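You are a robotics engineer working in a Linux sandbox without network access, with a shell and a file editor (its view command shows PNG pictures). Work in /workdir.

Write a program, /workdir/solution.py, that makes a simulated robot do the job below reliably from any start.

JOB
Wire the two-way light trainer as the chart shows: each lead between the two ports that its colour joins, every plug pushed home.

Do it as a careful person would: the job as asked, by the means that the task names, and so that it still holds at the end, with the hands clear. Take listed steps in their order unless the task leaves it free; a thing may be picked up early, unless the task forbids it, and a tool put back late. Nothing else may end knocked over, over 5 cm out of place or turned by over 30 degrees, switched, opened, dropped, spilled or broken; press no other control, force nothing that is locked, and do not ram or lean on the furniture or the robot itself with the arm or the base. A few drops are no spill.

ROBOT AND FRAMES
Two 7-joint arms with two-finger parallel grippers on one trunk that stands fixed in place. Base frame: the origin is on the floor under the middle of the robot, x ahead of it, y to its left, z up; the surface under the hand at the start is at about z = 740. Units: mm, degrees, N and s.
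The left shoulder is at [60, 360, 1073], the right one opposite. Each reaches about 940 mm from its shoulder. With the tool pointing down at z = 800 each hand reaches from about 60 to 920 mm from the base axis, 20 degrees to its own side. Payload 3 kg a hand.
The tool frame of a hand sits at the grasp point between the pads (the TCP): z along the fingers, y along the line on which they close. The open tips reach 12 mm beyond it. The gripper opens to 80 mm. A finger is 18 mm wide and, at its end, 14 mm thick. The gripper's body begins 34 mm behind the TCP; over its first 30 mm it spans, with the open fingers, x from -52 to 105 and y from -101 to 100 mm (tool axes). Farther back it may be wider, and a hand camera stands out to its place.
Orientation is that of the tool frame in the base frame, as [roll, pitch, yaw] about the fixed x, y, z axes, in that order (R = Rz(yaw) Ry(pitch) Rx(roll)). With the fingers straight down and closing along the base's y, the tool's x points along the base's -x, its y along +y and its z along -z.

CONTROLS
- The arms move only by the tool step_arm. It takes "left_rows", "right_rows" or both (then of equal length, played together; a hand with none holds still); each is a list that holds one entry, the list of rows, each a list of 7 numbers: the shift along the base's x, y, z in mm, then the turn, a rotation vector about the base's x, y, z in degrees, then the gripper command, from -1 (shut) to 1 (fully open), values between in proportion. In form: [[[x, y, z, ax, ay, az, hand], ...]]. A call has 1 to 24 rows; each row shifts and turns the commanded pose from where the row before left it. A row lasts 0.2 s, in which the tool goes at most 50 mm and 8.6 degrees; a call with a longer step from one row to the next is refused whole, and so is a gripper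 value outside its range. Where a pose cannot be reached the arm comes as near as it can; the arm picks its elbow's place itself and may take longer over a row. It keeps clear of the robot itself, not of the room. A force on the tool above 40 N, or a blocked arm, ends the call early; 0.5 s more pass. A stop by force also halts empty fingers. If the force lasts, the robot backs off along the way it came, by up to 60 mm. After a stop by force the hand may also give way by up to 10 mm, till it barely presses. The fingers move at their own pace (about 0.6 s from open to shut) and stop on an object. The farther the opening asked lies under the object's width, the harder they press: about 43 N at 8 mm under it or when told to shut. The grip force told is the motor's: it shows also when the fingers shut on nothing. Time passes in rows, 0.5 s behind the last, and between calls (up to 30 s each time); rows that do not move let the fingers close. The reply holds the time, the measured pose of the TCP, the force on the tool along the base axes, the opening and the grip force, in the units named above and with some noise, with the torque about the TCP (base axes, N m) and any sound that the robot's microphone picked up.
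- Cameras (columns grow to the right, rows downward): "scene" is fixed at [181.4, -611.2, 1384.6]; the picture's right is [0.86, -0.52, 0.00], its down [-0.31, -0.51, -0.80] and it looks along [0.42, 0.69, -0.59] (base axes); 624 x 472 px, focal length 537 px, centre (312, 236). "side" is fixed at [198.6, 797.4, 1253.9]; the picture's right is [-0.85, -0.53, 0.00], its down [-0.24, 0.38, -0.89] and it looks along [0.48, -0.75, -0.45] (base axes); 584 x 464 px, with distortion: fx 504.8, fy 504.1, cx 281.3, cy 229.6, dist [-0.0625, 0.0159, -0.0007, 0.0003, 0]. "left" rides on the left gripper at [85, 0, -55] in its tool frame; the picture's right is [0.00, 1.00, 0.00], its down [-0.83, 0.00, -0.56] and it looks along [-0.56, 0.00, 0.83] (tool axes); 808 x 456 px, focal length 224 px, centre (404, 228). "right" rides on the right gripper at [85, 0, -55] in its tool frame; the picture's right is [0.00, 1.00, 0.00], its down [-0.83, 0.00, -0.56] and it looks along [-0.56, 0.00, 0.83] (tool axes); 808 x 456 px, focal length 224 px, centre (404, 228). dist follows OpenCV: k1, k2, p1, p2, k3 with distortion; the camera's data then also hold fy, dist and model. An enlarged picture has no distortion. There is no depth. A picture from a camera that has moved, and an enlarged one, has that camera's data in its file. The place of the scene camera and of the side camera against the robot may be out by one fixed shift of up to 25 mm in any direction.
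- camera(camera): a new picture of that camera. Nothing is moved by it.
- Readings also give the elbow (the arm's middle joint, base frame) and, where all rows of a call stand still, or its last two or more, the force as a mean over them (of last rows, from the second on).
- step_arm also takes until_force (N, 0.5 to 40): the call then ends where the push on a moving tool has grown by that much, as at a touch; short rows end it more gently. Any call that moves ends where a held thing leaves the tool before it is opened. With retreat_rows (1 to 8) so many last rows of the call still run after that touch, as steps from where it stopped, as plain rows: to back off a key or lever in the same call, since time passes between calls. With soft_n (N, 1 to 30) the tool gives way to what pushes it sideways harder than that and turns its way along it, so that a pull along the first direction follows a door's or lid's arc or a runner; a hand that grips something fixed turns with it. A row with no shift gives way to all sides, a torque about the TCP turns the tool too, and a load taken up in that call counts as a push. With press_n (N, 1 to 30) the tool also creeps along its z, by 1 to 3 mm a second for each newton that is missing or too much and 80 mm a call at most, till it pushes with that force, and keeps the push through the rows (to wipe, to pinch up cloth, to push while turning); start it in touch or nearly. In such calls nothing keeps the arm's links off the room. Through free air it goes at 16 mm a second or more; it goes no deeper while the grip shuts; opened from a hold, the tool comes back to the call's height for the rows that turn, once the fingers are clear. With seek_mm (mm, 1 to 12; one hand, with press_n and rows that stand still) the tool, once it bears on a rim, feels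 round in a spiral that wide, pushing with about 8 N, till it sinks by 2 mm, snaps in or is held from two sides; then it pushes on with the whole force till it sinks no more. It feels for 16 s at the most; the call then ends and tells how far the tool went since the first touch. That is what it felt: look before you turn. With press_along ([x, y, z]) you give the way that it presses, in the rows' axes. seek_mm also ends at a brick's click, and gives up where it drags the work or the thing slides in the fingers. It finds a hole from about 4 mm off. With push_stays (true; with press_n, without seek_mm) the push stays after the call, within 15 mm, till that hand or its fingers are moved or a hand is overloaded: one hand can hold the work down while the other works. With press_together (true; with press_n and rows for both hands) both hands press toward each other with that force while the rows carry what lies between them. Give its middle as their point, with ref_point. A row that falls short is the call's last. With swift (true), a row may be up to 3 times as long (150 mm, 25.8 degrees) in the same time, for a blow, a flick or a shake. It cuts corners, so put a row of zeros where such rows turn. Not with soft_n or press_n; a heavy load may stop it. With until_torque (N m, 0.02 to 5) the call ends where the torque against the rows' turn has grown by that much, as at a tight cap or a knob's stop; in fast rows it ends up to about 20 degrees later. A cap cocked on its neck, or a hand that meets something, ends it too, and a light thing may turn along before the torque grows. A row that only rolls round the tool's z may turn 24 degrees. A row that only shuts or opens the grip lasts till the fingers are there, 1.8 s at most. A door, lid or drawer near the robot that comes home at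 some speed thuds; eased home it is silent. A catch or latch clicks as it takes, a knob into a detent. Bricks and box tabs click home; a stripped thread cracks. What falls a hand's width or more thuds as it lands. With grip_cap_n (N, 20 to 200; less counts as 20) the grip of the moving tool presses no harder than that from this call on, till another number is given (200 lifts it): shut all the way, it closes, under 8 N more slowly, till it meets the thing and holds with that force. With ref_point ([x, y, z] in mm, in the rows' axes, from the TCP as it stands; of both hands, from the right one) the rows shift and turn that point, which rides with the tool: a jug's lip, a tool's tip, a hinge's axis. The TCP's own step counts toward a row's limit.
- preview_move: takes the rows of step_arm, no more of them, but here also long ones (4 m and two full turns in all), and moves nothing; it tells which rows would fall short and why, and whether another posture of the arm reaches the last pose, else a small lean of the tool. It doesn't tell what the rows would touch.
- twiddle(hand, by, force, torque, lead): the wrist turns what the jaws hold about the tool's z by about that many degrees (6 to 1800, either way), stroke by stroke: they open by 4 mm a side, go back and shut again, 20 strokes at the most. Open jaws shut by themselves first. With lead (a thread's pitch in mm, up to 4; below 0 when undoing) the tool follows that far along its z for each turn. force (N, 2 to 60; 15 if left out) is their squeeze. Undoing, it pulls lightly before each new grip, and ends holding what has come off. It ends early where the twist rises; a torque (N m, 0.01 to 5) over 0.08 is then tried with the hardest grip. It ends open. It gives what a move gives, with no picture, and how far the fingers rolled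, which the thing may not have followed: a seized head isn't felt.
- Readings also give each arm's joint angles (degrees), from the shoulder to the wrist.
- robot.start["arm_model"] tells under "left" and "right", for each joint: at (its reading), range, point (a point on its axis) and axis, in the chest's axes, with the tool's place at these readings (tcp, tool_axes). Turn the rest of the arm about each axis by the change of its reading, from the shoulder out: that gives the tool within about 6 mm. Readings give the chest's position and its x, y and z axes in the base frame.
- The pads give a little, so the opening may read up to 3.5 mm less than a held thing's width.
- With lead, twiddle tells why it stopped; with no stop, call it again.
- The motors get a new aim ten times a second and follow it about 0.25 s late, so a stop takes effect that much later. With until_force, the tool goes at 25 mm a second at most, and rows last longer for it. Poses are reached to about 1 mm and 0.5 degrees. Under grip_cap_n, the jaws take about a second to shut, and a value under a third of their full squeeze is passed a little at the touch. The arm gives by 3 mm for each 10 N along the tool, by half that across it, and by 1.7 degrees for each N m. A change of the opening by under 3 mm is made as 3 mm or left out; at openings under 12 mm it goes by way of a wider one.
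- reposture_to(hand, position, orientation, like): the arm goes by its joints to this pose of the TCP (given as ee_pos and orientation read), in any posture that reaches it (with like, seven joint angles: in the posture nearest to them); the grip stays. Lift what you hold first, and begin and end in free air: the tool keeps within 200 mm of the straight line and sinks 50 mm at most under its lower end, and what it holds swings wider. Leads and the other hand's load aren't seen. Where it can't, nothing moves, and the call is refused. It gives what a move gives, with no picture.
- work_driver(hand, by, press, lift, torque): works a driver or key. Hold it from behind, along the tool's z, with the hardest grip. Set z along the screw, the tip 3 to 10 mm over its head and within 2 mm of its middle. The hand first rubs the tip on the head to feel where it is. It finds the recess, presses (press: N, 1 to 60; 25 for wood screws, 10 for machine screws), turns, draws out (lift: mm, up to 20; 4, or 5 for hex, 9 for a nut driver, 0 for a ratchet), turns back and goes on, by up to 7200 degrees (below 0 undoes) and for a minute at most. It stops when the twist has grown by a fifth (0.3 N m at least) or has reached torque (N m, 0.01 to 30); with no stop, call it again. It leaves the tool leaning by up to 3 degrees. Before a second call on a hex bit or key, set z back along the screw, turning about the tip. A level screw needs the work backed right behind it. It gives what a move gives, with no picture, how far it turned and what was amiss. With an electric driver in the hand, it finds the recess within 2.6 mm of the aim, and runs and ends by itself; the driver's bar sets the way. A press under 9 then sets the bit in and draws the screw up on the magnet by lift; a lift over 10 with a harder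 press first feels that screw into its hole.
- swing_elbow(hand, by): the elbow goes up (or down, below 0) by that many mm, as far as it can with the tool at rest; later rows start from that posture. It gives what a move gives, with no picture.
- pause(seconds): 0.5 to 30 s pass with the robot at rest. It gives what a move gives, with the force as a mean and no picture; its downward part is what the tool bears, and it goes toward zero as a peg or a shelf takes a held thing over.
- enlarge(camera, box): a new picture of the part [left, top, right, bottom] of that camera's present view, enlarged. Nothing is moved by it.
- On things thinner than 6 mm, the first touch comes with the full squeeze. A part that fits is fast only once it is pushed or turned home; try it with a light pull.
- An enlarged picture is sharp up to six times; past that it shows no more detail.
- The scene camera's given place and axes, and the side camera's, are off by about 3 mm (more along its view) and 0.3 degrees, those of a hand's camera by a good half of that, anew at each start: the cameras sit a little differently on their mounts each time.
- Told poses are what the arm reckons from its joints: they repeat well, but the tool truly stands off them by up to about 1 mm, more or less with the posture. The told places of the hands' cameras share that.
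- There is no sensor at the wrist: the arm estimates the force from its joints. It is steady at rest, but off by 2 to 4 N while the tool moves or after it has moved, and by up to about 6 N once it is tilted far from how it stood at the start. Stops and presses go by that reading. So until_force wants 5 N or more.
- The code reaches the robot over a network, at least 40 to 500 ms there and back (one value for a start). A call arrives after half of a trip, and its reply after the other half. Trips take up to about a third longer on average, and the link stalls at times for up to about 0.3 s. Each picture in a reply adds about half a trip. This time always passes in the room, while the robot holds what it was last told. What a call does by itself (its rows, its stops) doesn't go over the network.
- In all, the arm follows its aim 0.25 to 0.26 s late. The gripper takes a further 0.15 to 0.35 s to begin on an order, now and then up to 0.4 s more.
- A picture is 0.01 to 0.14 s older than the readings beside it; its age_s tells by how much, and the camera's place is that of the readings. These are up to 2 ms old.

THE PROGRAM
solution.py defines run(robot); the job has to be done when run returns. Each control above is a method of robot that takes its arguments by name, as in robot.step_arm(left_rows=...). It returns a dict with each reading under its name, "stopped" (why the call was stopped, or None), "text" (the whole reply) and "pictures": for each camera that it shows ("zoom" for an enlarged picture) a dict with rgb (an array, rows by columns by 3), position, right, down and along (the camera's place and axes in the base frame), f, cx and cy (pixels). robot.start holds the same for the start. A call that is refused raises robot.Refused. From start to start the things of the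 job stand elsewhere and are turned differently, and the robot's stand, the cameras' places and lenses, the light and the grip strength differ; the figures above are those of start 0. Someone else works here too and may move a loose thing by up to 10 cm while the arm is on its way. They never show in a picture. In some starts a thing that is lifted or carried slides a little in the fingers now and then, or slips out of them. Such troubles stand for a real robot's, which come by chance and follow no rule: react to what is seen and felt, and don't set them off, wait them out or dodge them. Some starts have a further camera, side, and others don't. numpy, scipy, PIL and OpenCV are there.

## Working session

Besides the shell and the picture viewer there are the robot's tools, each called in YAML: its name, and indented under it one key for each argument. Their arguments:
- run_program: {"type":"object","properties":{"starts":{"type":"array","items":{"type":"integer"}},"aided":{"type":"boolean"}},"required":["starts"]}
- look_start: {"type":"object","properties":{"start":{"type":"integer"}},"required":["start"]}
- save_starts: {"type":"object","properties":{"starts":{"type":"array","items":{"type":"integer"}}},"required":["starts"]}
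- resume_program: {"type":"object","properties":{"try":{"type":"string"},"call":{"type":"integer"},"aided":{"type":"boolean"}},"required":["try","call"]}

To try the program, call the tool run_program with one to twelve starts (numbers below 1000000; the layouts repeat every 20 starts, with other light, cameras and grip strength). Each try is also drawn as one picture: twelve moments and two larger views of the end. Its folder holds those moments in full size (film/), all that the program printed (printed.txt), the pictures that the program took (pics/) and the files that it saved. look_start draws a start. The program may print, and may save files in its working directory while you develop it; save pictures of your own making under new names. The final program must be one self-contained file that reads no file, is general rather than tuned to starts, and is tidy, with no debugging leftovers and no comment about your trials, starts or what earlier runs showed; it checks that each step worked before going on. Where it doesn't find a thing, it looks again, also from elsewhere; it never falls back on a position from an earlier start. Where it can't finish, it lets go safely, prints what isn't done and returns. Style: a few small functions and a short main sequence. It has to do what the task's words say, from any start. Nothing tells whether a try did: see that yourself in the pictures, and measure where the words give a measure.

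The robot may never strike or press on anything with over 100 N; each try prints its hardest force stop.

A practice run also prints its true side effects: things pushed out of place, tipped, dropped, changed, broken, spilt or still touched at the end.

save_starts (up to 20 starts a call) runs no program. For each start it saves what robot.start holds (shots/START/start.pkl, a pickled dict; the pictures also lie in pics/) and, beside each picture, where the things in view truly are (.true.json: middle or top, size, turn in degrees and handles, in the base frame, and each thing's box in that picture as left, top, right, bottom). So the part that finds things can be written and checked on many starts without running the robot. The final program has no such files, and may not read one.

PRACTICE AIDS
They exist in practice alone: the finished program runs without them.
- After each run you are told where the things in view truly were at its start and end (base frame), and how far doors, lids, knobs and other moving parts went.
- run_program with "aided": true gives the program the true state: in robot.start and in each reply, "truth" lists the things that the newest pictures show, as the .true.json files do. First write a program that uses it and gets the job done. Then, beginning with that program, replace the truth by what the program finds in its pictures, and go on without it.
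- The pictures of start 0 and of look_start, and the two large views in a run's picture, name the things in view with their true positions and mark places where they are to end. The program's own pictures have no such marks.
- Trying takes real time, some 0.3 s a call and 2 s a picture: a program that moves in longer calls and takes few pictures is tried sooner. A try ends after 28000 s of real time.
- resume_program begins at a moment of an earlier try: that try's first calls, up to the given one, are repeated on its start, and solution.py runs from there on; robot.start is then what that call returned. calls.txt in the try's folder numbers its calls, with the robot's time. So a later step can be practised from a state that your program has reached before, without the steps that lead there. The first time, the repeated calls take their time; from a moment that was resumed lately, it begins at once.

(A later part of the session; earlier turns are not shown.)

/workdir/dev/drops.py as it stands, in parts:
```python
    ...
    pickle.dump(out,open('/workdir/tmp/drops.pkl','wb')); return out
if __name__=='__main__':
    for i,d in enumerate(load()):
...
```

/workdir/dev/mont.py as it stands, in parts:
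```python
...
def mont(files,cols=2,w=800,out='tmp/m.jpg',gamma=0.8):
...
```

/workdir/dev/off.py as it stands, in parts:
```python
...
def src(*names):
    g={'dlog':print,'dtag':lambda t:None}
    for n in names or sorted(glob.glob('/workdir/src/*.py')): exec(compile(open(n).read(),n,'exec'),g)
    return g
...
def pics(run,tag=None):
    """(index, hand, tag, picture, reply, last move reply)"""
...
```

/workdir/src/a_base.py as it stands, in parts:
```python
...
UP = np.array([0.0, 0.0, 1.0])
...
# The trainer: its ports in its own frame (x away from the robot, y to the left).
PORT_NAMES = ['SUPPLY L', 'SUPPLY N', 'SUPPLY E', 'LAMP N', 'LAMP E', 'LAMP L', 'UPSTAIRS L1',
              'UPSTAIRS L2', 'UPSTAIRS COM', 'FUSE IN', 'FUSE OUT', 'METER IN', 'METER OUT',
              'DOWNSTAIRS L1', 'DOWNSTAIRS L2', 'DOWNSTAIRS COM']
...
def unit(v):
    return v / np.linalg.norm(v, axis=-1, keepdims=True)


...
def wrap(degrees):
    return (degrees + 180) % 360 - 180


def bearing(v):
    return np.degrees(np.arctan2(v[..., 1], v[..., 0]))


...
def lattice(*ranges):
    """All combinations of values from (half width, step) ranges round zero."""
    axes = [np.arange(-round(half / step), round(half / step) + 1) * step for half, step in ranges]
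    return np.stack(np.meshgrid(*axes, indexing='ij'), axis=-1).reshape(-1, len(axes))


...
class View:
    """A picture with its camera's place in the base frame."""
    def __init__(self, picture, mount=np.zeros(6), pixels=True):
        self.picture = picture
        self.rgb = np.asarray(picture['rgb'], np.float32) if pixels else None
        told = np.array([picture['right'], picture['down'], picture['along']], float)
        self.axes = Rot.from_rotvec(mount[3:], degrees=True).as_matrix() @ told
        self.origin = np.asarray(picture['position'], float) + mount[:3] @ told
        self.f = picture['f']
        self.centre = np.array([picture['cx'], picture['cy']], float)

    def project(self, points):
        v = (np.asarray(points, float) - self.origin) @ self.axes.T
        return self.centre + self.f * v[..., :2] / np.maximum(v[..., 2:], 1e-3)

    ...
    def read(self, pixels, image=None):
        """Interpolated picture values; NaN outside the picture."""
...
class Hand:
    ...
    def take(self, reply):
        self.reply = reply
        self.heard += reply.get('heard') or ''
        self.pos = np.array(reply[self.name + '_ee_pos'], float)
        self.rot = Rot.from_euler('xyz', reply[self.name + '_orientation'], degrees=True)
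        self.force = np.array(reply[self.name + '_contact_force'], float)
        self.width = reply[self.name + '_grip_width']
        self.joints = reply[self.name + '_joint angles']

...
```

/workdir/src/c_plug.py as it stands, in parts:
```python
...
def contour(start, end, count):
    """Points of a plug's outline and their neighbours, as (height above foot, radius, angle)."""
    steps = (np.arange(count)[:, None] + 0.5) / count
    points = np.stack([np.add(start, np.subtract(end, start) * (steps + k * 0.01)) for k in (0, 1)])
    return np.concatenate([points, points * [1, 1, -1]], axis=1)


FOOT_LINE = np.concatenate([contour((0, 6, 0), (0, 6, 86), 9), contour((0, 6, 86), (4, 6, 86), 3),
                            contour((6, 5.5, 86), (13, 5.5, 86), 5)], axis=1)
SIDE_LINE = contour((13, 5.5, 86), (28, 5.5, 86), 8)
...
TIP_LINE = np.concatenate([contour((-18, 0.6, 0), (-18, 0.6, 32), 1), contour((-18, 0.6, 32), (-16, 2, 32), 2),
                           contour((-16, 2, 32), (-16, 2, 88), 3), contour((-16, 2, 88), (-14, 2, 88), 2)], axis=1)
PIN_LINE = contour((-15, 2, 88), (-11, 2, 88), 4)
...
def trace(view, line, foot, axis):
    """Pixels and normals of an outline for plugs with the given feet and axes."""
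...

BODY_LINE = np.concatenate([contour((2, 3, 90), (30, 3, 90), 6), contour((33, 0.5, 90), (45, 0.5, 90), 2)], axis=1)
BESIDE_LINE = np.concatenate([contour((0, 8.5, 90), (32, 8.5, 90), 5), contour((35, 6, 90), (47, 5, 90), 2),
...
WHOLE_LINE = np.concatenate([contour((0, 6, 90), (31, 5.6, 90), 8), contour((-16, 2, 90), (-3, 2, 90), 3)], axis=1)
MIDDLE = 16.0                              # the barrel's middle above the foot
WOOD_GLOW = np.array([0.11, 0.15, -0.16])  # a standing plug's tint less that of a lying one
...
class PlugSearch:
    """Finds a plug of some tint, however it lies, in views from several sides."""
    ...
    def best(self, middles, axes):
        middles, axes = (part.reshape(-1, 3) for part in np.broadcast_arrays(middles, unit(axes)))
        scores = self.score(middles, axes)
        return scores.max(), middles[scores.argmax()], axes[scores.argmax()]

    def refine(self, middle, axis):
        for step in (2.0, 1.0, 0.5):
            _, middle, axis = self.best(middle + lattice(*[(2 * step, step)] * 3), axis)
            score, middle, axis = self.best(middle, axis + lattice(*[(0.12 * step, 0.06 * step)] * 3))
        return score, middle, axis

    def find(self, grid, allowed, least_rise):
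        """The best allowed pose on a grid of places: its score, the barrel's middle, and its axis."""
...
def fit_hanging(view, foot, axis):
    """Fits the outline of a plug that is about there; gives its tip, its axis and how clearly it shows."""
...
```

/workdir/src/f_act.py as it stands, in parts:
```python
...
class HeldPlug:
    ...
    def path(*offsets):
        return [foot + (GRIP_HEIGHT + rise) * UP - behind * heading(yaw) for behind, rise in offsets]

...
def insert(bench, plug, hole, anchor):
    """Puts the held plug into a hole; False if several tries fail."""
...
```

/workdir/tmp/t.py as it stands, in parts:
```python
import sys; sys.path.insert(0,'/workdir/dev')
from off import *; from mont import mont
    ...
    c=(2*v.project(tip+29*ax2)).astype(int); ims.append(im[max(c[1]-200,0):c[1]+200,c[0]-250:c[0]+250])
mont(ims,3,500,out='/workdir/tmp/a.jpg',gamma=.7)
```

run_program:
  starts: [0,1,3,5,6,9,11,15]
  aided: true

```text
start 0: the program ran to its end; ended at 394 s after 188 calls; force stops 0; side effects: red lead a on the floor; red lead b on the floor; green lead a on the floor; green lead b on the floor; brown lead a on the floor; brown lead b on the floor; picture: runs/034_start0/film.png
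truly, at the start (base frame, mm): red lead middle [524.0, 354.0, 850.0]; red plug middle [524.0, 419.0, 773.0], turned -90.0 degrees; red plug middle [524.0, 289.0, 773.0], turned -90.0 degrees; green lead middle [609.0, 354.0, 850.0]; green plug middle [609.0, 419.0, 773.0], turned -90.0 degrees; green plug middle [609.0, 289.0, 773.0], turned -90.0 degrees; black lead middle [694.0, 354.0, 850.0]; black plug middle [694.0, 419.0, 773.0], turned -90.0 degrees; black plug middle [694.0, 289.0, 773.0], turned -90.0 degrees; brown lead middle [779.0, 354.0, 850.0]; brown plug middle [779.0, 419.0, 773.0], turned -90.0 degrees; brown plug middle [779.0, 289.0, 773.0], turned -90.0 degrees; blue lead middle [524.0, -246.0, 850.0]; blue plug middle [524.0, -181.0, 773.0], turned -90.0 degrees; blue plug middle [524.0, -311.0, 773.0], turned -90.0 degrees; orange lead middle [609.0, -246.0, 850.0]
truly, at the end (base frame, mm): red lead middle [392.0, 464.0, 4.0]; red plug middle [431.0, 438.0, 6.0], turned -144.0 degrees; red plug middle [453.0, 532.0, 6.0], turned 90.0 degrees; green lead middle [302.0, 743.0, 5.0]; green plug middle [272.0, 712.0, 6.0], turned 91.0 degrees; green plug middle [306.0, 666.0, 6.0], turned -42.0 degrees; black lead middle [693.0, 348.0, 850.0]; black plug middle [694.0, 420.0, 773.0], turned -90.0 degrees; black plug middle [694.0, 288.0, 773.0], turned -90.0 degrees; brown lead middle [316.0, 557.0, 4.0]; brown plug middle [267.0, 577.0, 6.0], turned -59.0 degrees; brown plug middle [297.0, 628.0, 6.0], turned 64.0 degrees; blue lead middle [435.0, -514.0, 20.0]; blue plug middle [389.0, -625.0, 6.0], turned 8.0 degrees; blue plug middle [484.0, -475.0, 6.0], turned 65.0 degrees; orange lead middle [455.0, -445.0, 6.0]
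6

start 1: the program ran to its end; ended at 434 s after 193 calls; force stops 0; side effects: green lead a on the floor; green lead b on the floor; brown lead a on the floor; brown lead b on the floor; blue lead a on the floor; blue lead b on the floor; picture: runs/034_start1/film.png
truly, at the start (base frame, mm): red lead middle [424.0, 154.0, 850.0]; red plug middle [424.0, 219.0, 773.0], turned -90.0 degrees; red plug middle [424.0, 89.0, 773.0], turned -90.0 degrees; green lead middle [509.0, 154.0, 850.0]; green plug middle [509.0, 219.0, 773.0], turned -90.0 degrees; green plug middle [509.0, 89.0, 773.0], turned -90.0 degrees; black lead middle [594.0, 154.0, 850.0]; black plug middle [594.0, 219.0, 773.0], turned -90.0 degrees; black plug middle [594.0, 89.0, 773.0], turned -90.0 degrees; brown lead middle [679.0, 154.0, 850.0]; brown plug middle [679.0, 219.0, 773.0], turned -90.0 degrees; brown plug middle [679.0, 89.0, 773.0], turned -90.0 degrees; blue lead middle [424.0, -446.0, 850.0]; blue plug middle [424.0, -381.0, 773.0], turned -90.0 degrees; blue plug middle [424.0, -511.0, 773.0], turned -90.0 degrees; orange lead middle [509.0, -446.0, 850.0]
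truly, at the end (base frame, mm): red lead middle [424.0, 154.0, 850.0]; red plug middle [424.0, 219.0, 773.0], turned -90.0 degrees; red plug middle [424.0, 89.0, 773.0], turned -90.0 degrees; green lead middle [165.0, 723.0, 6.0]; green plug middle [122.0, 647.0, 7.0], turned 10.0 degrees; green plug middle [181.0, 705.0, 6.0], turned -148.0 degrees; black lead middle [444.0, 474.0, 745.0]; black plug middle [382.0, 536.0, 746.0], turned 6.0 degrees; black plug middle [452.0, 490.0, 746.0], turned 163.0 degrees; brown lead middle [115.0, 575.0, 4.0]; brown plug middle [104.0, 671.0, 6.0], turned -35.0 degrees; brown plug middle [150.0, 590.0, 6.0], turned 84.0 degrees; blue lead middle [286.0, -572.0, 4.0]; blue plug middle [313.0, -652.0, 6.0], turned 154.0 degrees; blue plug middle [247.0, -611.0, 10.0], turned -98.0 degrees; orange lead middle [432.0, -569.0, 766.0]
6

start 3: the program ran to its end; ended at 397 s after 186 calls; force stops 0; side effects: green lead a on the floor; green lead b on the floor; black lead a on the floor; black lead b on the floor; brown lead a on the floor; brown lead b on the floor; picture: runs/034_start3/film.png
truly, at the start (base frame, mm): red lead middle [574.0, 254.0, 850.0]; red plug middle [574.0, 319.0, 773.0], turned -90.0 degrees; red plug middle [574.0, 189.0, 773.0], turned -90.0 degrees; green lead middle [659.0, 254.0, 850.0]; green plug middle [659.0, 319.0, 773.0], turned -90.0 degrees; green plug middle [659.0, 189.0, 773.0], turned -90.0 degrees; black lead middle [744.0, 254.0, 850.0]; black plug middle [744.0, 319.0, 773.0], turned -90.0 degrees; black plug middle [744.0, 189.0, 773.0], turned -90.0 degrees; brown lead middle [829.0, 254.0, 850.0]; brown plug middle [829.0, 319.0, 773.0], turned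 -90.0 degrees; brown plug middle [829.0, 189.0, 773.0], turned -90.0 degrees; blue lead middle [574.0, -346.0, 850.0]; blue plug middle [574.0, -281.0, 773.0], turned -90.0 degrees; blue plug middle [574.0, -411.0, 773.0], turned -90.0 degrees; orange lead middle [659.0, -346.0, 850.0]
truly, at the end (base frame, mm): red lead middle [582.0, 255.0, 848.0]; red plug middle [573.0, 320.0, 773.0], turned -90.0 degrees; red plug middle [574.0, 189.0, 773.0], turned -101.0 degrees; green lead middle [385.0, 612.0, 7.0]; green plug middle [343.0, 598.0, 6.0], turned 28.0 degrees; green plug middle [299.0, 605.0, 7.0], turned 132.0 degrees; black lead middle [374.0, 697.0, 6.0]; black plug middle [345.0, 720.0, 6.0], turned 24.0 degrees; black plug middle [296.0, 630.0, 6.0], turned -85.0 degrees; brown lead middle [376.0, 632.0, 3.0]; brown plug middle [363.0, 681.0, 6.0], turned -11.0 degrees; brown plug middle [275.0, 568.0, 6.0], turned -87.0 degrees; blue lead middle [588.0, -344.0, 847.0]; blue plug middle [575.0, -280.0, 773.0], turned -78.0 degrees; blue plug middle [574.0, -411.0, 773.0], turned -91.0 degrees; orange lead middle [381.0, -726.0, 5.0]
6

start 5: the program ran to its end; ended at 397 s after 187 calls; force stops 0; side effects: red lead a on the floor; red lead b on the floor; black lead a on the floor; black lead b on the floor; brown lead a on the floor; brown lead b on the floor; picture: runs/034_start5/film.png
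truly, at the start (base frame, mm): red lead middle [574.0, 204.0, 850.0]; red plug middle [574.0, 269.0, 773.0], turned -90.0 degrees; red plug middle [574.0, 139.0, 773.0], turned -90.0 degrees; green lead middle [659.0, 204.0, 850.0]; green plug middle [659.0, 269.0, 773.0], turned -90.0 degrees; green plug middle [659.0, 139.0, 773.0], turned -90.0 degrees; black lead middle [744.0, 204.0, 850.0]; black plug middle [744.0, 269.0, 773.0], turned -90.0 degrees; black plug middle [744.0, 139.0, 773.0], turned -90.0 degrees; brown lead middle [829.0, 204.0, 850.0]; brown plug middle [829.0, 269.0, 773.0], turned -90.0 degrees; brown plug middle [829.0, 139.0, 773.0], turned -90.0 degrees; blue lead middle [574.0, -396.0, 850.0]; blue plug middle [574.0, -331.0, 773.0], turned -90.0 degrees; blue plug middle [574.0, -461.0, 773.0], turned -90.0 degrees; orange lead middle [659.0, -396.0, 850.0]
truly, at the end (base frame, mm): red lead middle [228.0, 714.0, 4.0]; red plug middle [161.0, 704.0, 6.0], turned 37.0 degrees; red plug middle [239.0, 614.0, 6.0], turned -33.0 degrees; green lead middle [673.0, 202.0, 847.0]; green plug middle [659.0, 269.0, 773.0], turned -88.0 degrees; green plug middle [660.0, 138.0, 773.0], turned -104.0 degrees; black lead middle [340.0, 710.0, 9.0]; black plug middle [301.0, 764.0, 6.0], turned -8.0 degrees; black plug middle [282.0, 597.0, 7.0], turned -54.0 degrees; brown lead middle [332.0, 643.0, 5.0]; brown plug middle [292.0, 658.0, 7.0], turned -78.0 degrees; brown plug middle [332.0, 732.0, 6.0], turned 43.0 degrees; blue lead middle [309.0, -589.0, 10.0]; blue plug middle [299.0, -644.0, 6.0], turned 111.0 degrees; blue plug middle [358.0, -642.0, 11.0], turned -9.0 degrees; orange lead middle [284.0, -619.0, 9.0]
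6

start 6: the program ran to its end; ended at 445 s after 192 calls; force stops 0; side effects: red lead a on the floor; red lead b on the floor; green lead a on the floor; green lead b on the floor; brown lead a on the floor; brown lead b on the floor; picture: runs/034_start6/film.png
truly, at the start (base frame, mm): red lead middle [574.0, 354.0, 850.0]; red plug middle [574.0, 419.0, 773.0], turned -90.0 degrees; red plug middle [574.0, 289.0, 773.0], turned -90.0 degrees; green lead middle [659.0, 354.0, 850.0]; green plug middle [659.0, 419.0, 773.0], turned -90.0 degrees; green plug middle [659.0, 289.0, 773.0], turned -90.0 degrees; black lead middle [744.0, 354.0, 850.0]; black plug middle [744.0, 419.0, 773.0], turned -90.0 degrees; black plug middle [744.0, 289.0, 773.0], turned -90.0 degrees; brown lead middle [829.0, 354.0, 850.0]; brown plug middle [829.0, 419.0, 773.0], turned -90.0 degrees; brown plug middle [829.0, 289.0, 773.0], turned -90.0 degrees; blue lead middle [574.0, -246.0, 850.0]; blue plug middle [574.0, -181.0, 773.0], turned -90.0 degrees; blue plug middle [574.0, -311.0, 773.0], turned -90.0 degrees; orange lead middle [659.0, -246.0, 850.0]
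truly, at the end (base frame, mm): red lead middle [320.0, 648.0, 4.0]; red plug middle [305.0, 725.0, 6.0], turned -122.0 degrees; red plug middle [282.0, 675.0, 6.0], turned 116.0 degrees; green lead middle [176.0, 695.0, 5.0]; green plug middle [273.0, 773.0, 6.0], turned 160.0 degrees; green plug middle [100.0, 728.0, 6.0], turned 138.0 degrees; black lead middle [743.0, 355.0, 850.0]; black plug middle [743.0, 420.0, 773.0], turned -91.0 degrees; black plug middle [744.0, 290.0, 773.0], turned -88.0 degrees; brown lead middle [419.0, 775.0, 4.0]; brown plug middle [450.0, 834.0, 7.0], turned -154.0 degrees; blue lead middle [221.0, -605.0, 4.0]; blue plug middle [160.0, -613.0, 6.0], turned 45.0 degrees; blue plug middle [241.0, -711.0, 6.0], turned -27.0 degrees; orange lead middle [310.0, -568.0, 5.0]; orange plug middle [305.0, -632.0, 6.0], turned 128.0 degrees
6

start 9: the program ran to its end; ended at 422 s after 192 calls; force stops 0; side effects: green lead a on the floor; green lead b on the floor; black lead a on the floor; black lead b on the floor; blue lead a on the floor; blue lead b on the floor; picture: runs/034_start9/film.png
truly, at the start (base frame, mm): red lead middle [474.0, 354.0, 850.0]; red plug middle [474.0, 419.0, 773.0], turned -90.0 degrees; red plug middle [474.0, 289.0, 773.0], turned -90.0 degrees; green lead middle [559.0, 354.0, 850.0]; green plug middle [559.0, 419.0, 773.0], turned -90.0 degrees; green plug middle [559.0, 289.0, 773.0], turned -90.0 degrees; black lead middle [644.0, 354.0, 850.0]; black plug middle [644.0, 419.0, 773.0], turned -90.0 degrees; black plug middle [644.0, 289.0, 773.0], turned -90.0 degrees; brown lead middle [729.0, 354.0, 850.0]; brown plug middle [729.0, 419.0, 773.0], turned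 -90.0 degrees; brown plug middle [729.0, 289.0, 773.0], turned -90.0 degrees; blue lead middle [474.0, -246.0, 850.0]; blue plug middle [474.0, -181.0, 773.0], turned -90.0 degrees; blue plug middle [474.0, -311.0, 773.0], turned -90.0 degrees; orange lead middle [559.0, -246.0, 850.0]
truly, at the end (base frame, mm): red lead middle [489.0, 449.0, 758.0]; red plug middle [477.0, 451.0, 746.0], turned 70.0 degrees; red plug middle [419.0, 415.0, 751.0], turned -109.0 degrees; green lead middle [356.0, 671.0, 4.0]; green plug middle [273.0, 665.0, 6.0], turned 44.0 degrees; green plug middle [324.0, 714.0, 6.0], turned 142.0 degrees; black lead middle [282.0, 597.0, 4.0]; black plug middle [379.0, 527.0, 6.0], turned -163.0 degrees; black plug middle [229.0, 564.0, 6.0], turned -96.0 degrees; brown lead middle [730.0, 350.0, 849.0]; brown plug middle [729.0, 419.0, 773.0], turned -88.0 degrees; brown plug middle [729.0, 288.0, 773.0], turned -91.0 degrees; blue lead middle [303.0, -719.0, 4.0]; blue plug middle [241.0, -620.0, 6.0], turned -112.0 degrees; blue plug middle [252.0, -774.0, 6.0], turned -152.0 degrees; orange lead middle [428.0, -658.0, 4.0]
6

start 11: the program ran to its end; ended at 435 s after 194 calls; force stops 0; side effects: red lead a on the floor; red lead b on the floor; green lead a on the floor; green lead b on the floor; brown lead a on the floor; brown lead b on the floor; picture: runs/034_start11/film.png
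truly, at the start (base frame, mm): red lead middle [474.0, 254.0, 850.0]; red plug middle [474.0, 319.0, 773.0], turned -90.0 degrees; red plug middle [474.0, 189.0, 773.0], turned -90.0 degrees; green lead middle [559.0, 254.0, 850.0]; green plug middle [559.0, 319.0, 773.0], turned -90.0 degrees; green plug middle [559.0, 189.0, 773.0], turned -90.0 degrees; black lead middle [644.0, 254.0, 850.0]; black plug middle [644.0, 319.0, 773.0], turned -90.0 degrees; black plug middle [644.0, 189.0, 773.0], turned -90.0 degrees; brown lead middle [729.0, 254.0, 850.0]; brown plug middle [729.0, 319.0, 773.0], turned -90.0 degrees; brown plug middle [729.0, 189.0, 773.0], turned -90.0 degrees; blue lead middle [474.0, -346.0, 850.0]; blue plug middle [474.0, -281.0, 773.0], turned -90.0 degrees; blue plug middle [474.0, -411.0, 773.0], turned -90.0 degrees; orange lead middle [559.0, -346.0, 850.0]
truly, at the end (base frame, mm): red lead middle [270.0, 735.0, 5.0]; red plug middle [382.0, 682.0, 6.0], turned -147.0 degrees; red plug middle [211.0, 692.0, 6.0], turned -102.0 degrees; green lead middle [426.0, 551.0, 4.0]; green plug middle [427.0, 608.0, 11.0], turned -126.0 degrees; green plug middle [541.0, 528.0, 6.0], turned -69.0 degrees; black lead middle [644.0, 249.0, 850.0]; black plug middle [644.0, 319.0, 773.0], turned -90.0 degrees; black plug middle [644.0, 188.0, 773.0], turned -90.0 degrees; brown lead middle [529.0, 595.0, 13.0]; brown plug middle [586.0, 540.0, 6.0], turned -23.0 degrees; brown plug middle [412.0, 640.0, 6.0], turned 100.0 degrees; blue lead middle [129.0, -672.0, 4.0]; blue plug middle [179.0, -579.0, 6.0], turned -169.0 degrees; blue plug middle [70.0, -647.0, 6.0], turned 117.0 degrees; orange lead middle [400.0, -603.0, 4.0]
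6

start 15: the program ran to its end; ended at 385 s after 185 calls; force stops 0; side effects: red lead a on the floor; red lead b on the floor; green lead a on the floor; green lead b on the floor; brown lead a on the floor; brown lead b on the floor; picture: runs/034_start15/film.png
truly, at the start (base frame, mm): red lead middle [574.0, 254.0, 850.0]; red plug middle [574.0, 319.0, 773.0], turned -90.0 degrees; red plug middle [574.0, 189.0, 773.0], turned -90.0 degrees; green lead middle [659.0, 254.0, 850.0]; green plug middle [659.0, 319.0, 773.0], turned -90.0 degrees; green plug middle [659.0, 189.0, 773.0], turned -90.0 degrees; black lead middle [744.0, 254.0, 850.0]; black plug middle [744.0, 319.0, 773.0], turned -90.0 degrees; black plug middle [744.0, 189.0, 773.0], turned -90.0 degrees; brown lead middle [829.0, 254.0, 850.0]; brown plug middle [829.0, 319.0, 773.0], turned -90.0 degrees; brown plug middle [829.0, 189.0, 773.0], turned -90.0 degrees; blue lead middle [574.0, -346.0, 850.0]; blue plug middle [574.0, -281.0, 773.0], turned -90.0 degrees; blue plug middle [574.0, -411.0, 773.0], turned -90.0 degrees; orange lead middle [659.0, -346.0, 850.0]
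truly, at the end (base frame, mm): red lead middle [308.0, 594.0, 4.0]; red plug middle [258.0, 599.0, 11.0], turned -53.0 degrees; red plug middle [288.0, 682.0, 6.0], turned 55.0 degrees; green lead middle [408.0, 459.0, 4.0]; green plug middle [447.0, 472.0, 6.0], turned -99.0 degrees; green plug middle [390.0, 558.0, 6.0], turned 150.0 degrees; black lead middle [744.0, 249.0, 850.0]; black plug middle [744.0, 319.0, 773.0], turned -90.0 degrees; black plug middle [744.0, 188.0, 773.0], turned -90.0 degrees; brown lead middle [174.0, 695.0, 5.0]; brown plug middle [101.0, 650.0, 6.0], turned 47.0 degrees; brown plug middle [263.0, 623.0, 6.0], turned 14.0 degrees; blue lead middle [405.0, -465.0, 18.0]; blue plug middle [383.0, -552.0, 6.0], turned 36.0 degrees; blue plug middle [450.0, -444.0, 6.0], turned 32.0 degrees; orange lead middle [397.0, -671.0, 5.0]
6
```

```bash
cd /workdir && cat > dev/hang.py <<'E'
import sys; sys.path.insert(0,'/workdir/dev')
from off import *; from mont import mont
g=src(); g['dlog']=lambda *a:None; globals().update({k:v for k,v in g.items() if k not in('calls','src')})
COL={'SUPPLY L':'brown','SUPPLY N':'blue','SUPPLY E':'green','LAMP L':'purple','UPSTAIRS L1':'black','UPSTAIRS L2':'yellow','FUSE OUT':'red','METER OUT':'orange'}
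def load():
    if os.path.exists('/workdir/tmp/hang.pkl'): return pickle.load(open('/workdir/tmp/hang.pkl','rb'))
    out=[]
    for d in sorted(glob.glob('/workdir/runs/034_*')):
        run=os.path.basename(d); P=pics(run,'hang')
        for s in pickle.load(open(d+'/hang.pkl','rb')):
            s['run']=run; s['col']=COL[s['name'].split(' - ')[0]]; s['shots']=[]
            for p in P:
                if s['calls'][0]<=p[0]<s['calls'][1]:
                    h=s['hand']; pos=np.array(p[5][h+'_ee_pos']); rot=Rot.from_euler('xyz',p[5][h+'_orientation'],degrees=True)
                    T=[t for t in p[4].get('truth',[]) if t['name']==s['col']+' plug' and np.linalg.norm(t['centre']-pos)>40]
                    pic={**p[3],'position':pos+rot.apply(s['camera']['position'])}
                    s['shots'].append((pic,pos,rot,T[0] if T else None))
            out.append(s)
    pickle.dump(out,open('/workdir/tmp/hang.pkl','wb')); return out
if __name__=='__main__':
    D=load(); ims=[]
    for i,s in enumerate(D):
        T=[(sh[2].inv().apply(sh[3]['centre']-sh[1]).round(),sh[3]['tilt'],round(wrap(sh[3]['yaw']-bearing(sh[2].apply([-1,0,0]))))) for sh in s['shots'] if sh[3]]
        if T: print(i,s['col'],round(s['askew']),*T[0],'|',*T[-1])
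        im=s['shots'][int(sys.argv[1])][0]['rgb'][:,130:680,::-1].copy(); cv2.putText(im,str(i),(4,40),0,1.5,(0,255,255),3); ims.append(im)
    mont(ims,8,240,out='/workdir/tmp/a.jpg',gamma=.7)
E
python3 dev/hang.py 2
```

```text
0 brown 4 [-38.   2. 221.] 16 1 | [-45.   1. 221.] 15 1
1 green 3 [-38.   2. 228.] 16 3 | [-50.   3. 227.] 14 3
2 red 46 [-28. -13. 224.] 16 -20 | [-31. -17. 224.] 15 -20
5 blue 93 [-18.  24. 225.] 16 -179 | [-18.  24. 225.] 16 -179
6 brown 45 [-34.  14. 241.] 16 -176 | [-11.  -4. 234.] 34 -174
7 green 44 [-23. -13. 238.] 17 174 | [ -7.   3. 232.] 29 169
8 black 84 [-19. -19. 218.] 16 136 | [-18. -20. 218.] 16 136
11 blue 2 [-40.  -1. 231.] 16 -175 | [-29.  -1. 230.] 22 -176
12 red 8 [-40.   2. 221.] 16 -180 | [-39.   3. 221.] 16 -180
13 green 94 [-19. -23. 221.] 16 -24 | [-18. -28. 220.] 16 -23
14 brown 1 [  4. -15. 246.] 15 89 | [-26. -12. 233.] 36 89
17 blue 2 [-40.  -3. 224.] 16 174 | [-40.  -3. 224.] 16 174
18 brown 0 [-39.   1. 233.] 16 2 | [-77.  -4. 225.] 13 2
19 red 1 [-39.   3. 228.] 16 0 | [-50.   2. 227.] 14 0
20 green 95 [-24. -26. 218.] 15 -31 | [-24. -26. 218.] 15 -31
21 blue 129 [-34.   3. 220.] 18 -164 | [-15.  23. 221.] 18 -162
24 brown 48 [-34. -13. 237.] 16 1 | [-50. -44. 229.] 25 1
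25 black 47 [-31. -11. 237.] 17 2 | [-56. -37. 228.] 23 0
26 green 47 [  4. -20. 291.] 16 31 | [ 32. -46. 251.] 75 21
30 red 5 [-39.  -4. 231.] 16 -2 | [-70.  -8. 225.] 11 -1
31 brown 4 [-37.   5. 238.] 16 4 | [-73.  -4. 226.] 18 3
32 black 43 [-32. -14. 220.] 16 -19 | [-36. -18. 220.] 15 -19
35 blue 0 [-39.  -3. 232.] 16 -2 | [-75.  -4. 226.] 11 -2
36 brown 161 [-21.  -3. 210.] 38 90 | [-13.  19. 211.] 32 90
37 green 4 [-41.   2. 233.] 16 179 | [-27.   2. 230.] 26 179
38 red 5 [-42.   3. 232.] 14 135 | [-32.   2. 229.] 21 135
40 blue 4 [-37.  -3. 236.] 16 3 | [-76.  -6. 226.] 14 3
42 black 172 [ -5.  17. 220.] 17 -36 | [ -7.  17. 220.] 18 -36
43 red 47 [-30. -11. 220.] 16 -15 | [-34. -17. 220.] 15 -15
44 green 5 [-29. -18. 202.] 17 141 | [-26. -21. 202.] 17 140
46 blue 3 [-46.  -0. 209.] 18 170 | [-46.   0. 209.] 18 170
```

View /workdir/tmp/a.jpg

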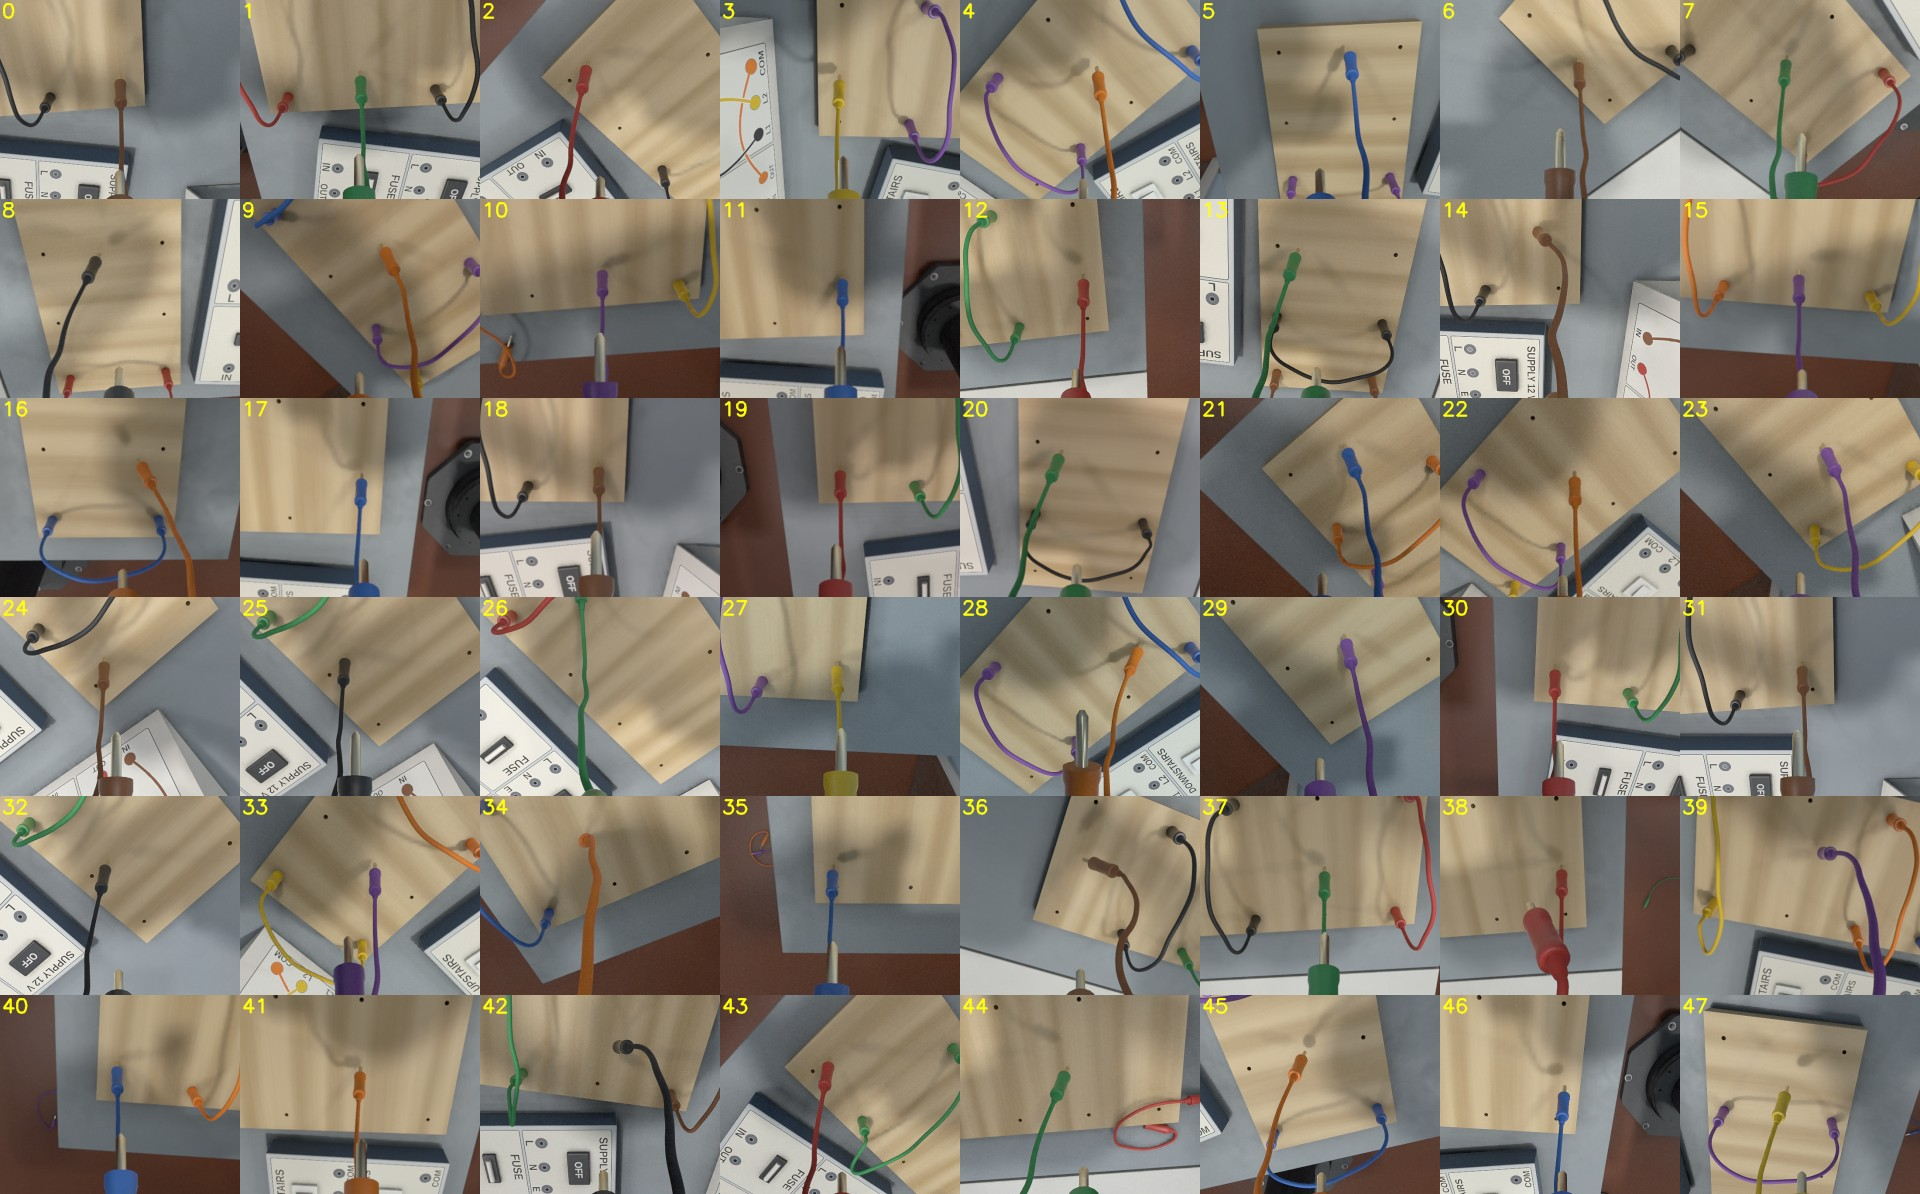

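```bash
cd /workdir && python3 - <<'E'
p='src/c_plug.py'; s=open(p).read()
a=s.index("BODY_LINE ="); b=s.index("MIDDLE = 16.0")
s=s[:a]+'''BODY_LINE = np.concatenate([contour((1, 4, 0), (1, 4, 90), 2), contour((1, 4, 90), (31, 4, 90), 5),
                            contour((31, 4, 90), (31, 4, 180), 1), contour((36, 0.5, 90), (48, 0.5, 90), 2)], axis=1)
BESIDE_LINE = np.concatenate([contour((-1, 8, 0), (-1, 8, 90), 3), contour((0, 8, 90), (32, 8, 90), 5),
                              contour((40, 6, 90), (52, 5.5, 90), 2)], axis=1)
WHOLE_LINE = np.concatenate([contour((0, 6, 0), (0, 6, 90), 2), contour((0, 6, 90), (31, 5.6, 90), 7),
                             contour((-16, 2, 90), (-9, 2, 90), 2)], axis=1)
'''+s[b:]
s=s.replace('''            _, middle, axis = self.best(middle + lattice(*[(2 * step, step)] * 3), axis)
''','''            _, middle, axis = self.best(middle + lattice(*[(2 * step, step)] * 3), axis)
            _, middle, axis = self.best(middle + lattice((15 * step, step)) * unit(middle - self.views[0].origin), axis)
''')
open(p,'w').write(s)
E
cat > dev/hang_test.py <<'E'
from hang import *
import time
D=load(); ims=[]; E=[]
ids=[int(x) for x in sys.argv[1:]] or range(len(D))
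for i in ids:
    s=D[i]; sh=s['shots']; pic,pos,rot,T=sh[1]
    views=[View({**x[0],'position':pic['position']},s['mount']) for x in sh[:2]]; v=views[1]
    grid=np.mgrid[-90:90:2,-90:90:2,0:1].transpose(1,2,3,0)+pos-215*UP
    sc,mid,ax=PlugSearch(views,s['white'],s['colour']).find(grid,lambda q:np.linalg.norm(v.project(q)-v.project(pos+rot.apply([0,0,24])),axis=-1)>120,0.7)
    tip,ax2,q=fit_hanging(v,mid-MIDDLE*ax,ax)
    txt=f'{i} {s["col"]} sc {sc:.2f} q {q:.2f} tilt {np.degrees(np.arccos(ax[2])):.0f} {np.degrees(np.arccos(ax2[2])):.0f} dir {wrap(bearing(ax2)-bearing(rot.apply([-1,0,0]))):.0f}'
    if T:
        e=tip+29*ax2-T['centre']; u=unit(mid-v.origin); E.append((np.linalg.norm(e-(e@u)*u),e@u,(mid-5*ax-T['centre'])@u)); txt+=f' | true {T["tilt"]} lat {E[-1][0]:.1f} depth {E[-1][1]:.0f} coarse {E[-1][2]:.0f}'
    if sys.argv[1:] or sc<.5 or q<.45 or (T and (E[-1][0]>2 or abs(E[-1][1])>8)): print(txt)
    im=cv2.resize(pic['rgb'][:,:,::-1],None,fx=3,fy=3,interpolation=cv2.INTER_CUBIC)
    for L in (FOOT_LINE,SIDE_LINE,TIP_LINE,PIN_LINE):
        for x in trace(v,L,tip+18*ax2,ax2)[0]: cv2.circle(im,tuple((3*x).astype(int)),1,(255,255,0),-1)
    c=(3*v.project(tip+25*ax2)).astype(int); im=cv2.getRectSubPix(im,(300,300),(float(c[0]),float(c[1]))); cv2.putText(im,str(i),(4,30),0,1,(0,255,255),2); ims.append(im)
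mont(ims,8,240,out='/workdir/tmp/a.jpg',gamma=.7); print(np.percentile(E,[10,50,90],axis=0).T)
E
OMP_NUM_THREADS=1 python3 dev/hang_test.py
```

```text
0 brown sc 0.51 q 0.63 tilt 30 52 dir -179 | true 15 lat 7.0 depth -24 coarse -31
1 green sc 0.74 q 0.66 tilt 23 48 dir -178 | true 15 lat 8.2 depth -11 coarse 0
2 red sc 0.47 q 0.60 tilt 13 5 dir -30 | true 15 lat 1.3 depth 12 coarse -13
4 orange sc 0.19 q 0.22 tilt 37 49 dir 35
5 blue sc 0.39 q 0.75 tilt 14 15 dir 4 | true 15 lat 0.5 depth 12 coarse 6
6 brown sc 0.84 q 0.62 tilt 48 68 dir -173 | true 16 lat 4.1 depth 4 coarse 15
7 green sc 0.51 q 0.48 tilt 15 14 dir 163 | true 17 lat 13.2 depth -18 coarse 5
9 orange sc 0.41 q 0.54 tilt 17 6 dir 70
11 blue sc 0.51 q 0.65 tilt 28 16 dir 7 | true 16 lat 1.9 depth 17 coarse 8
13 green sc 0.64 q 0.55 tilt 21 28 dir 150 | true 15 lat 12.8 depth -22 coarse -11
14 brown sc 0.66 q 0.57 tilt 22 10 dir 98 | true 15 lat 100.4 depth 106 coarse 79
16 orange sc 0.39 q 0.38 tilt 17 17 dir -178
17 blue sc 0.78 q 0.67 tilt 2 17 dir -3 | true 16 lat 0.5 depth 23 coarse 52
18 brown sc 0.45 q 0.65 tilt 48 55 dir 180 | true 15 lat 5.8 depth -4 coarse -3
19 red sc 0.69 q 0.57 tilt 15 5 dir -179 | true 15 lat 4.2 depth -8 coarse 8
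20 green sc 0.47 q 0.62 tilt 5 3 dir -55 | true 15 lat 1.6 depth 12 coarse 11
21 blue sc 0.46 q 0.14 tilt 12 3 dir 80 | true 18 lat 24.6 depth -15 coarse -5
22 orange sc 0.15 q 0.25 tilt 27 48 dir 16
23 purple sc 0.43 q 0.17 tilt 29 18 dir -170
24 brown sc 0.47 q 0.68 tilt 47 66 dir 176 | true 15 lat 4.8 depth -6 coarse 2
25 black sc 0.60 q 0.53 tilt 19 11 dir -139 | true 15 lat 10.5 depth -10 coarse -2
26 green sc 0.59 q 0.67 tilt 16 36 dir -177 | true 11 lat 4.0 depth -0 coarse -25
28 orange sc 0.37 q 0.70 tilt 51 60 dir -176
29 purple sc 0.45 q 0.17 tilt 30 37 dir -169
30 red sc 0.55 q 0.67 tilt 45 53 dir 178 | true 15 lat 6.2 depth -10 coarse -3
31 brown sc 0.46 q 0.68 tilt 45 66 dir -178 | true 15 lat 3.8 depth -12 coarse -12
32 black sc 0.72 q 0.66 tilt 17 2 dir -114 | true 15 lat 2.6 depth 10 coarse 15
35 blue sc 0.47 q 0.56 tilt 12 3 dir 95 | true 15 lat 2.3 depth 15 coarse 8
36 brown sc 0.44 q 0.47 tilt 18 27 dir -115 | true 32 lat 2.7 depth -11 coarse 15
37 green sc 0.71 q 0.60 tilt 23 47 dir -180 | true 16 lat 10.2 depth -8 coarse -13
40 blue sc 0.64 q 0.62 tilt 33 51 dir -179 | true 15 lat 6.7 depth -19 coarse -18
42 black sc 0.89 q 0.53 tilt 13 10 dir 129 | true 17 lat 6.5 depth -9 coarse -21
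43 red sc 0.53 q 0.61 tilt 8 4 dir -12 | true 15 lat 1.8 depth 12 coarse -1
44 green sc 0.48 q 0.53 tilt 19 17 dir -176 | true 16 lat 7.7 depth 48 coarse 18
46 blue sc 0.49 q 0.71 tilt 21 17 dir -8 | true 17 lat 0.2 depth 10 coarse 13
47 yellow sc 0.36 q 0.46 tilt 21 10 dir -164
[[  0.61   4.07  12.78]
 [-18.25  -1.67  16.96]
 [-17.83   4.42  18.49]]
```

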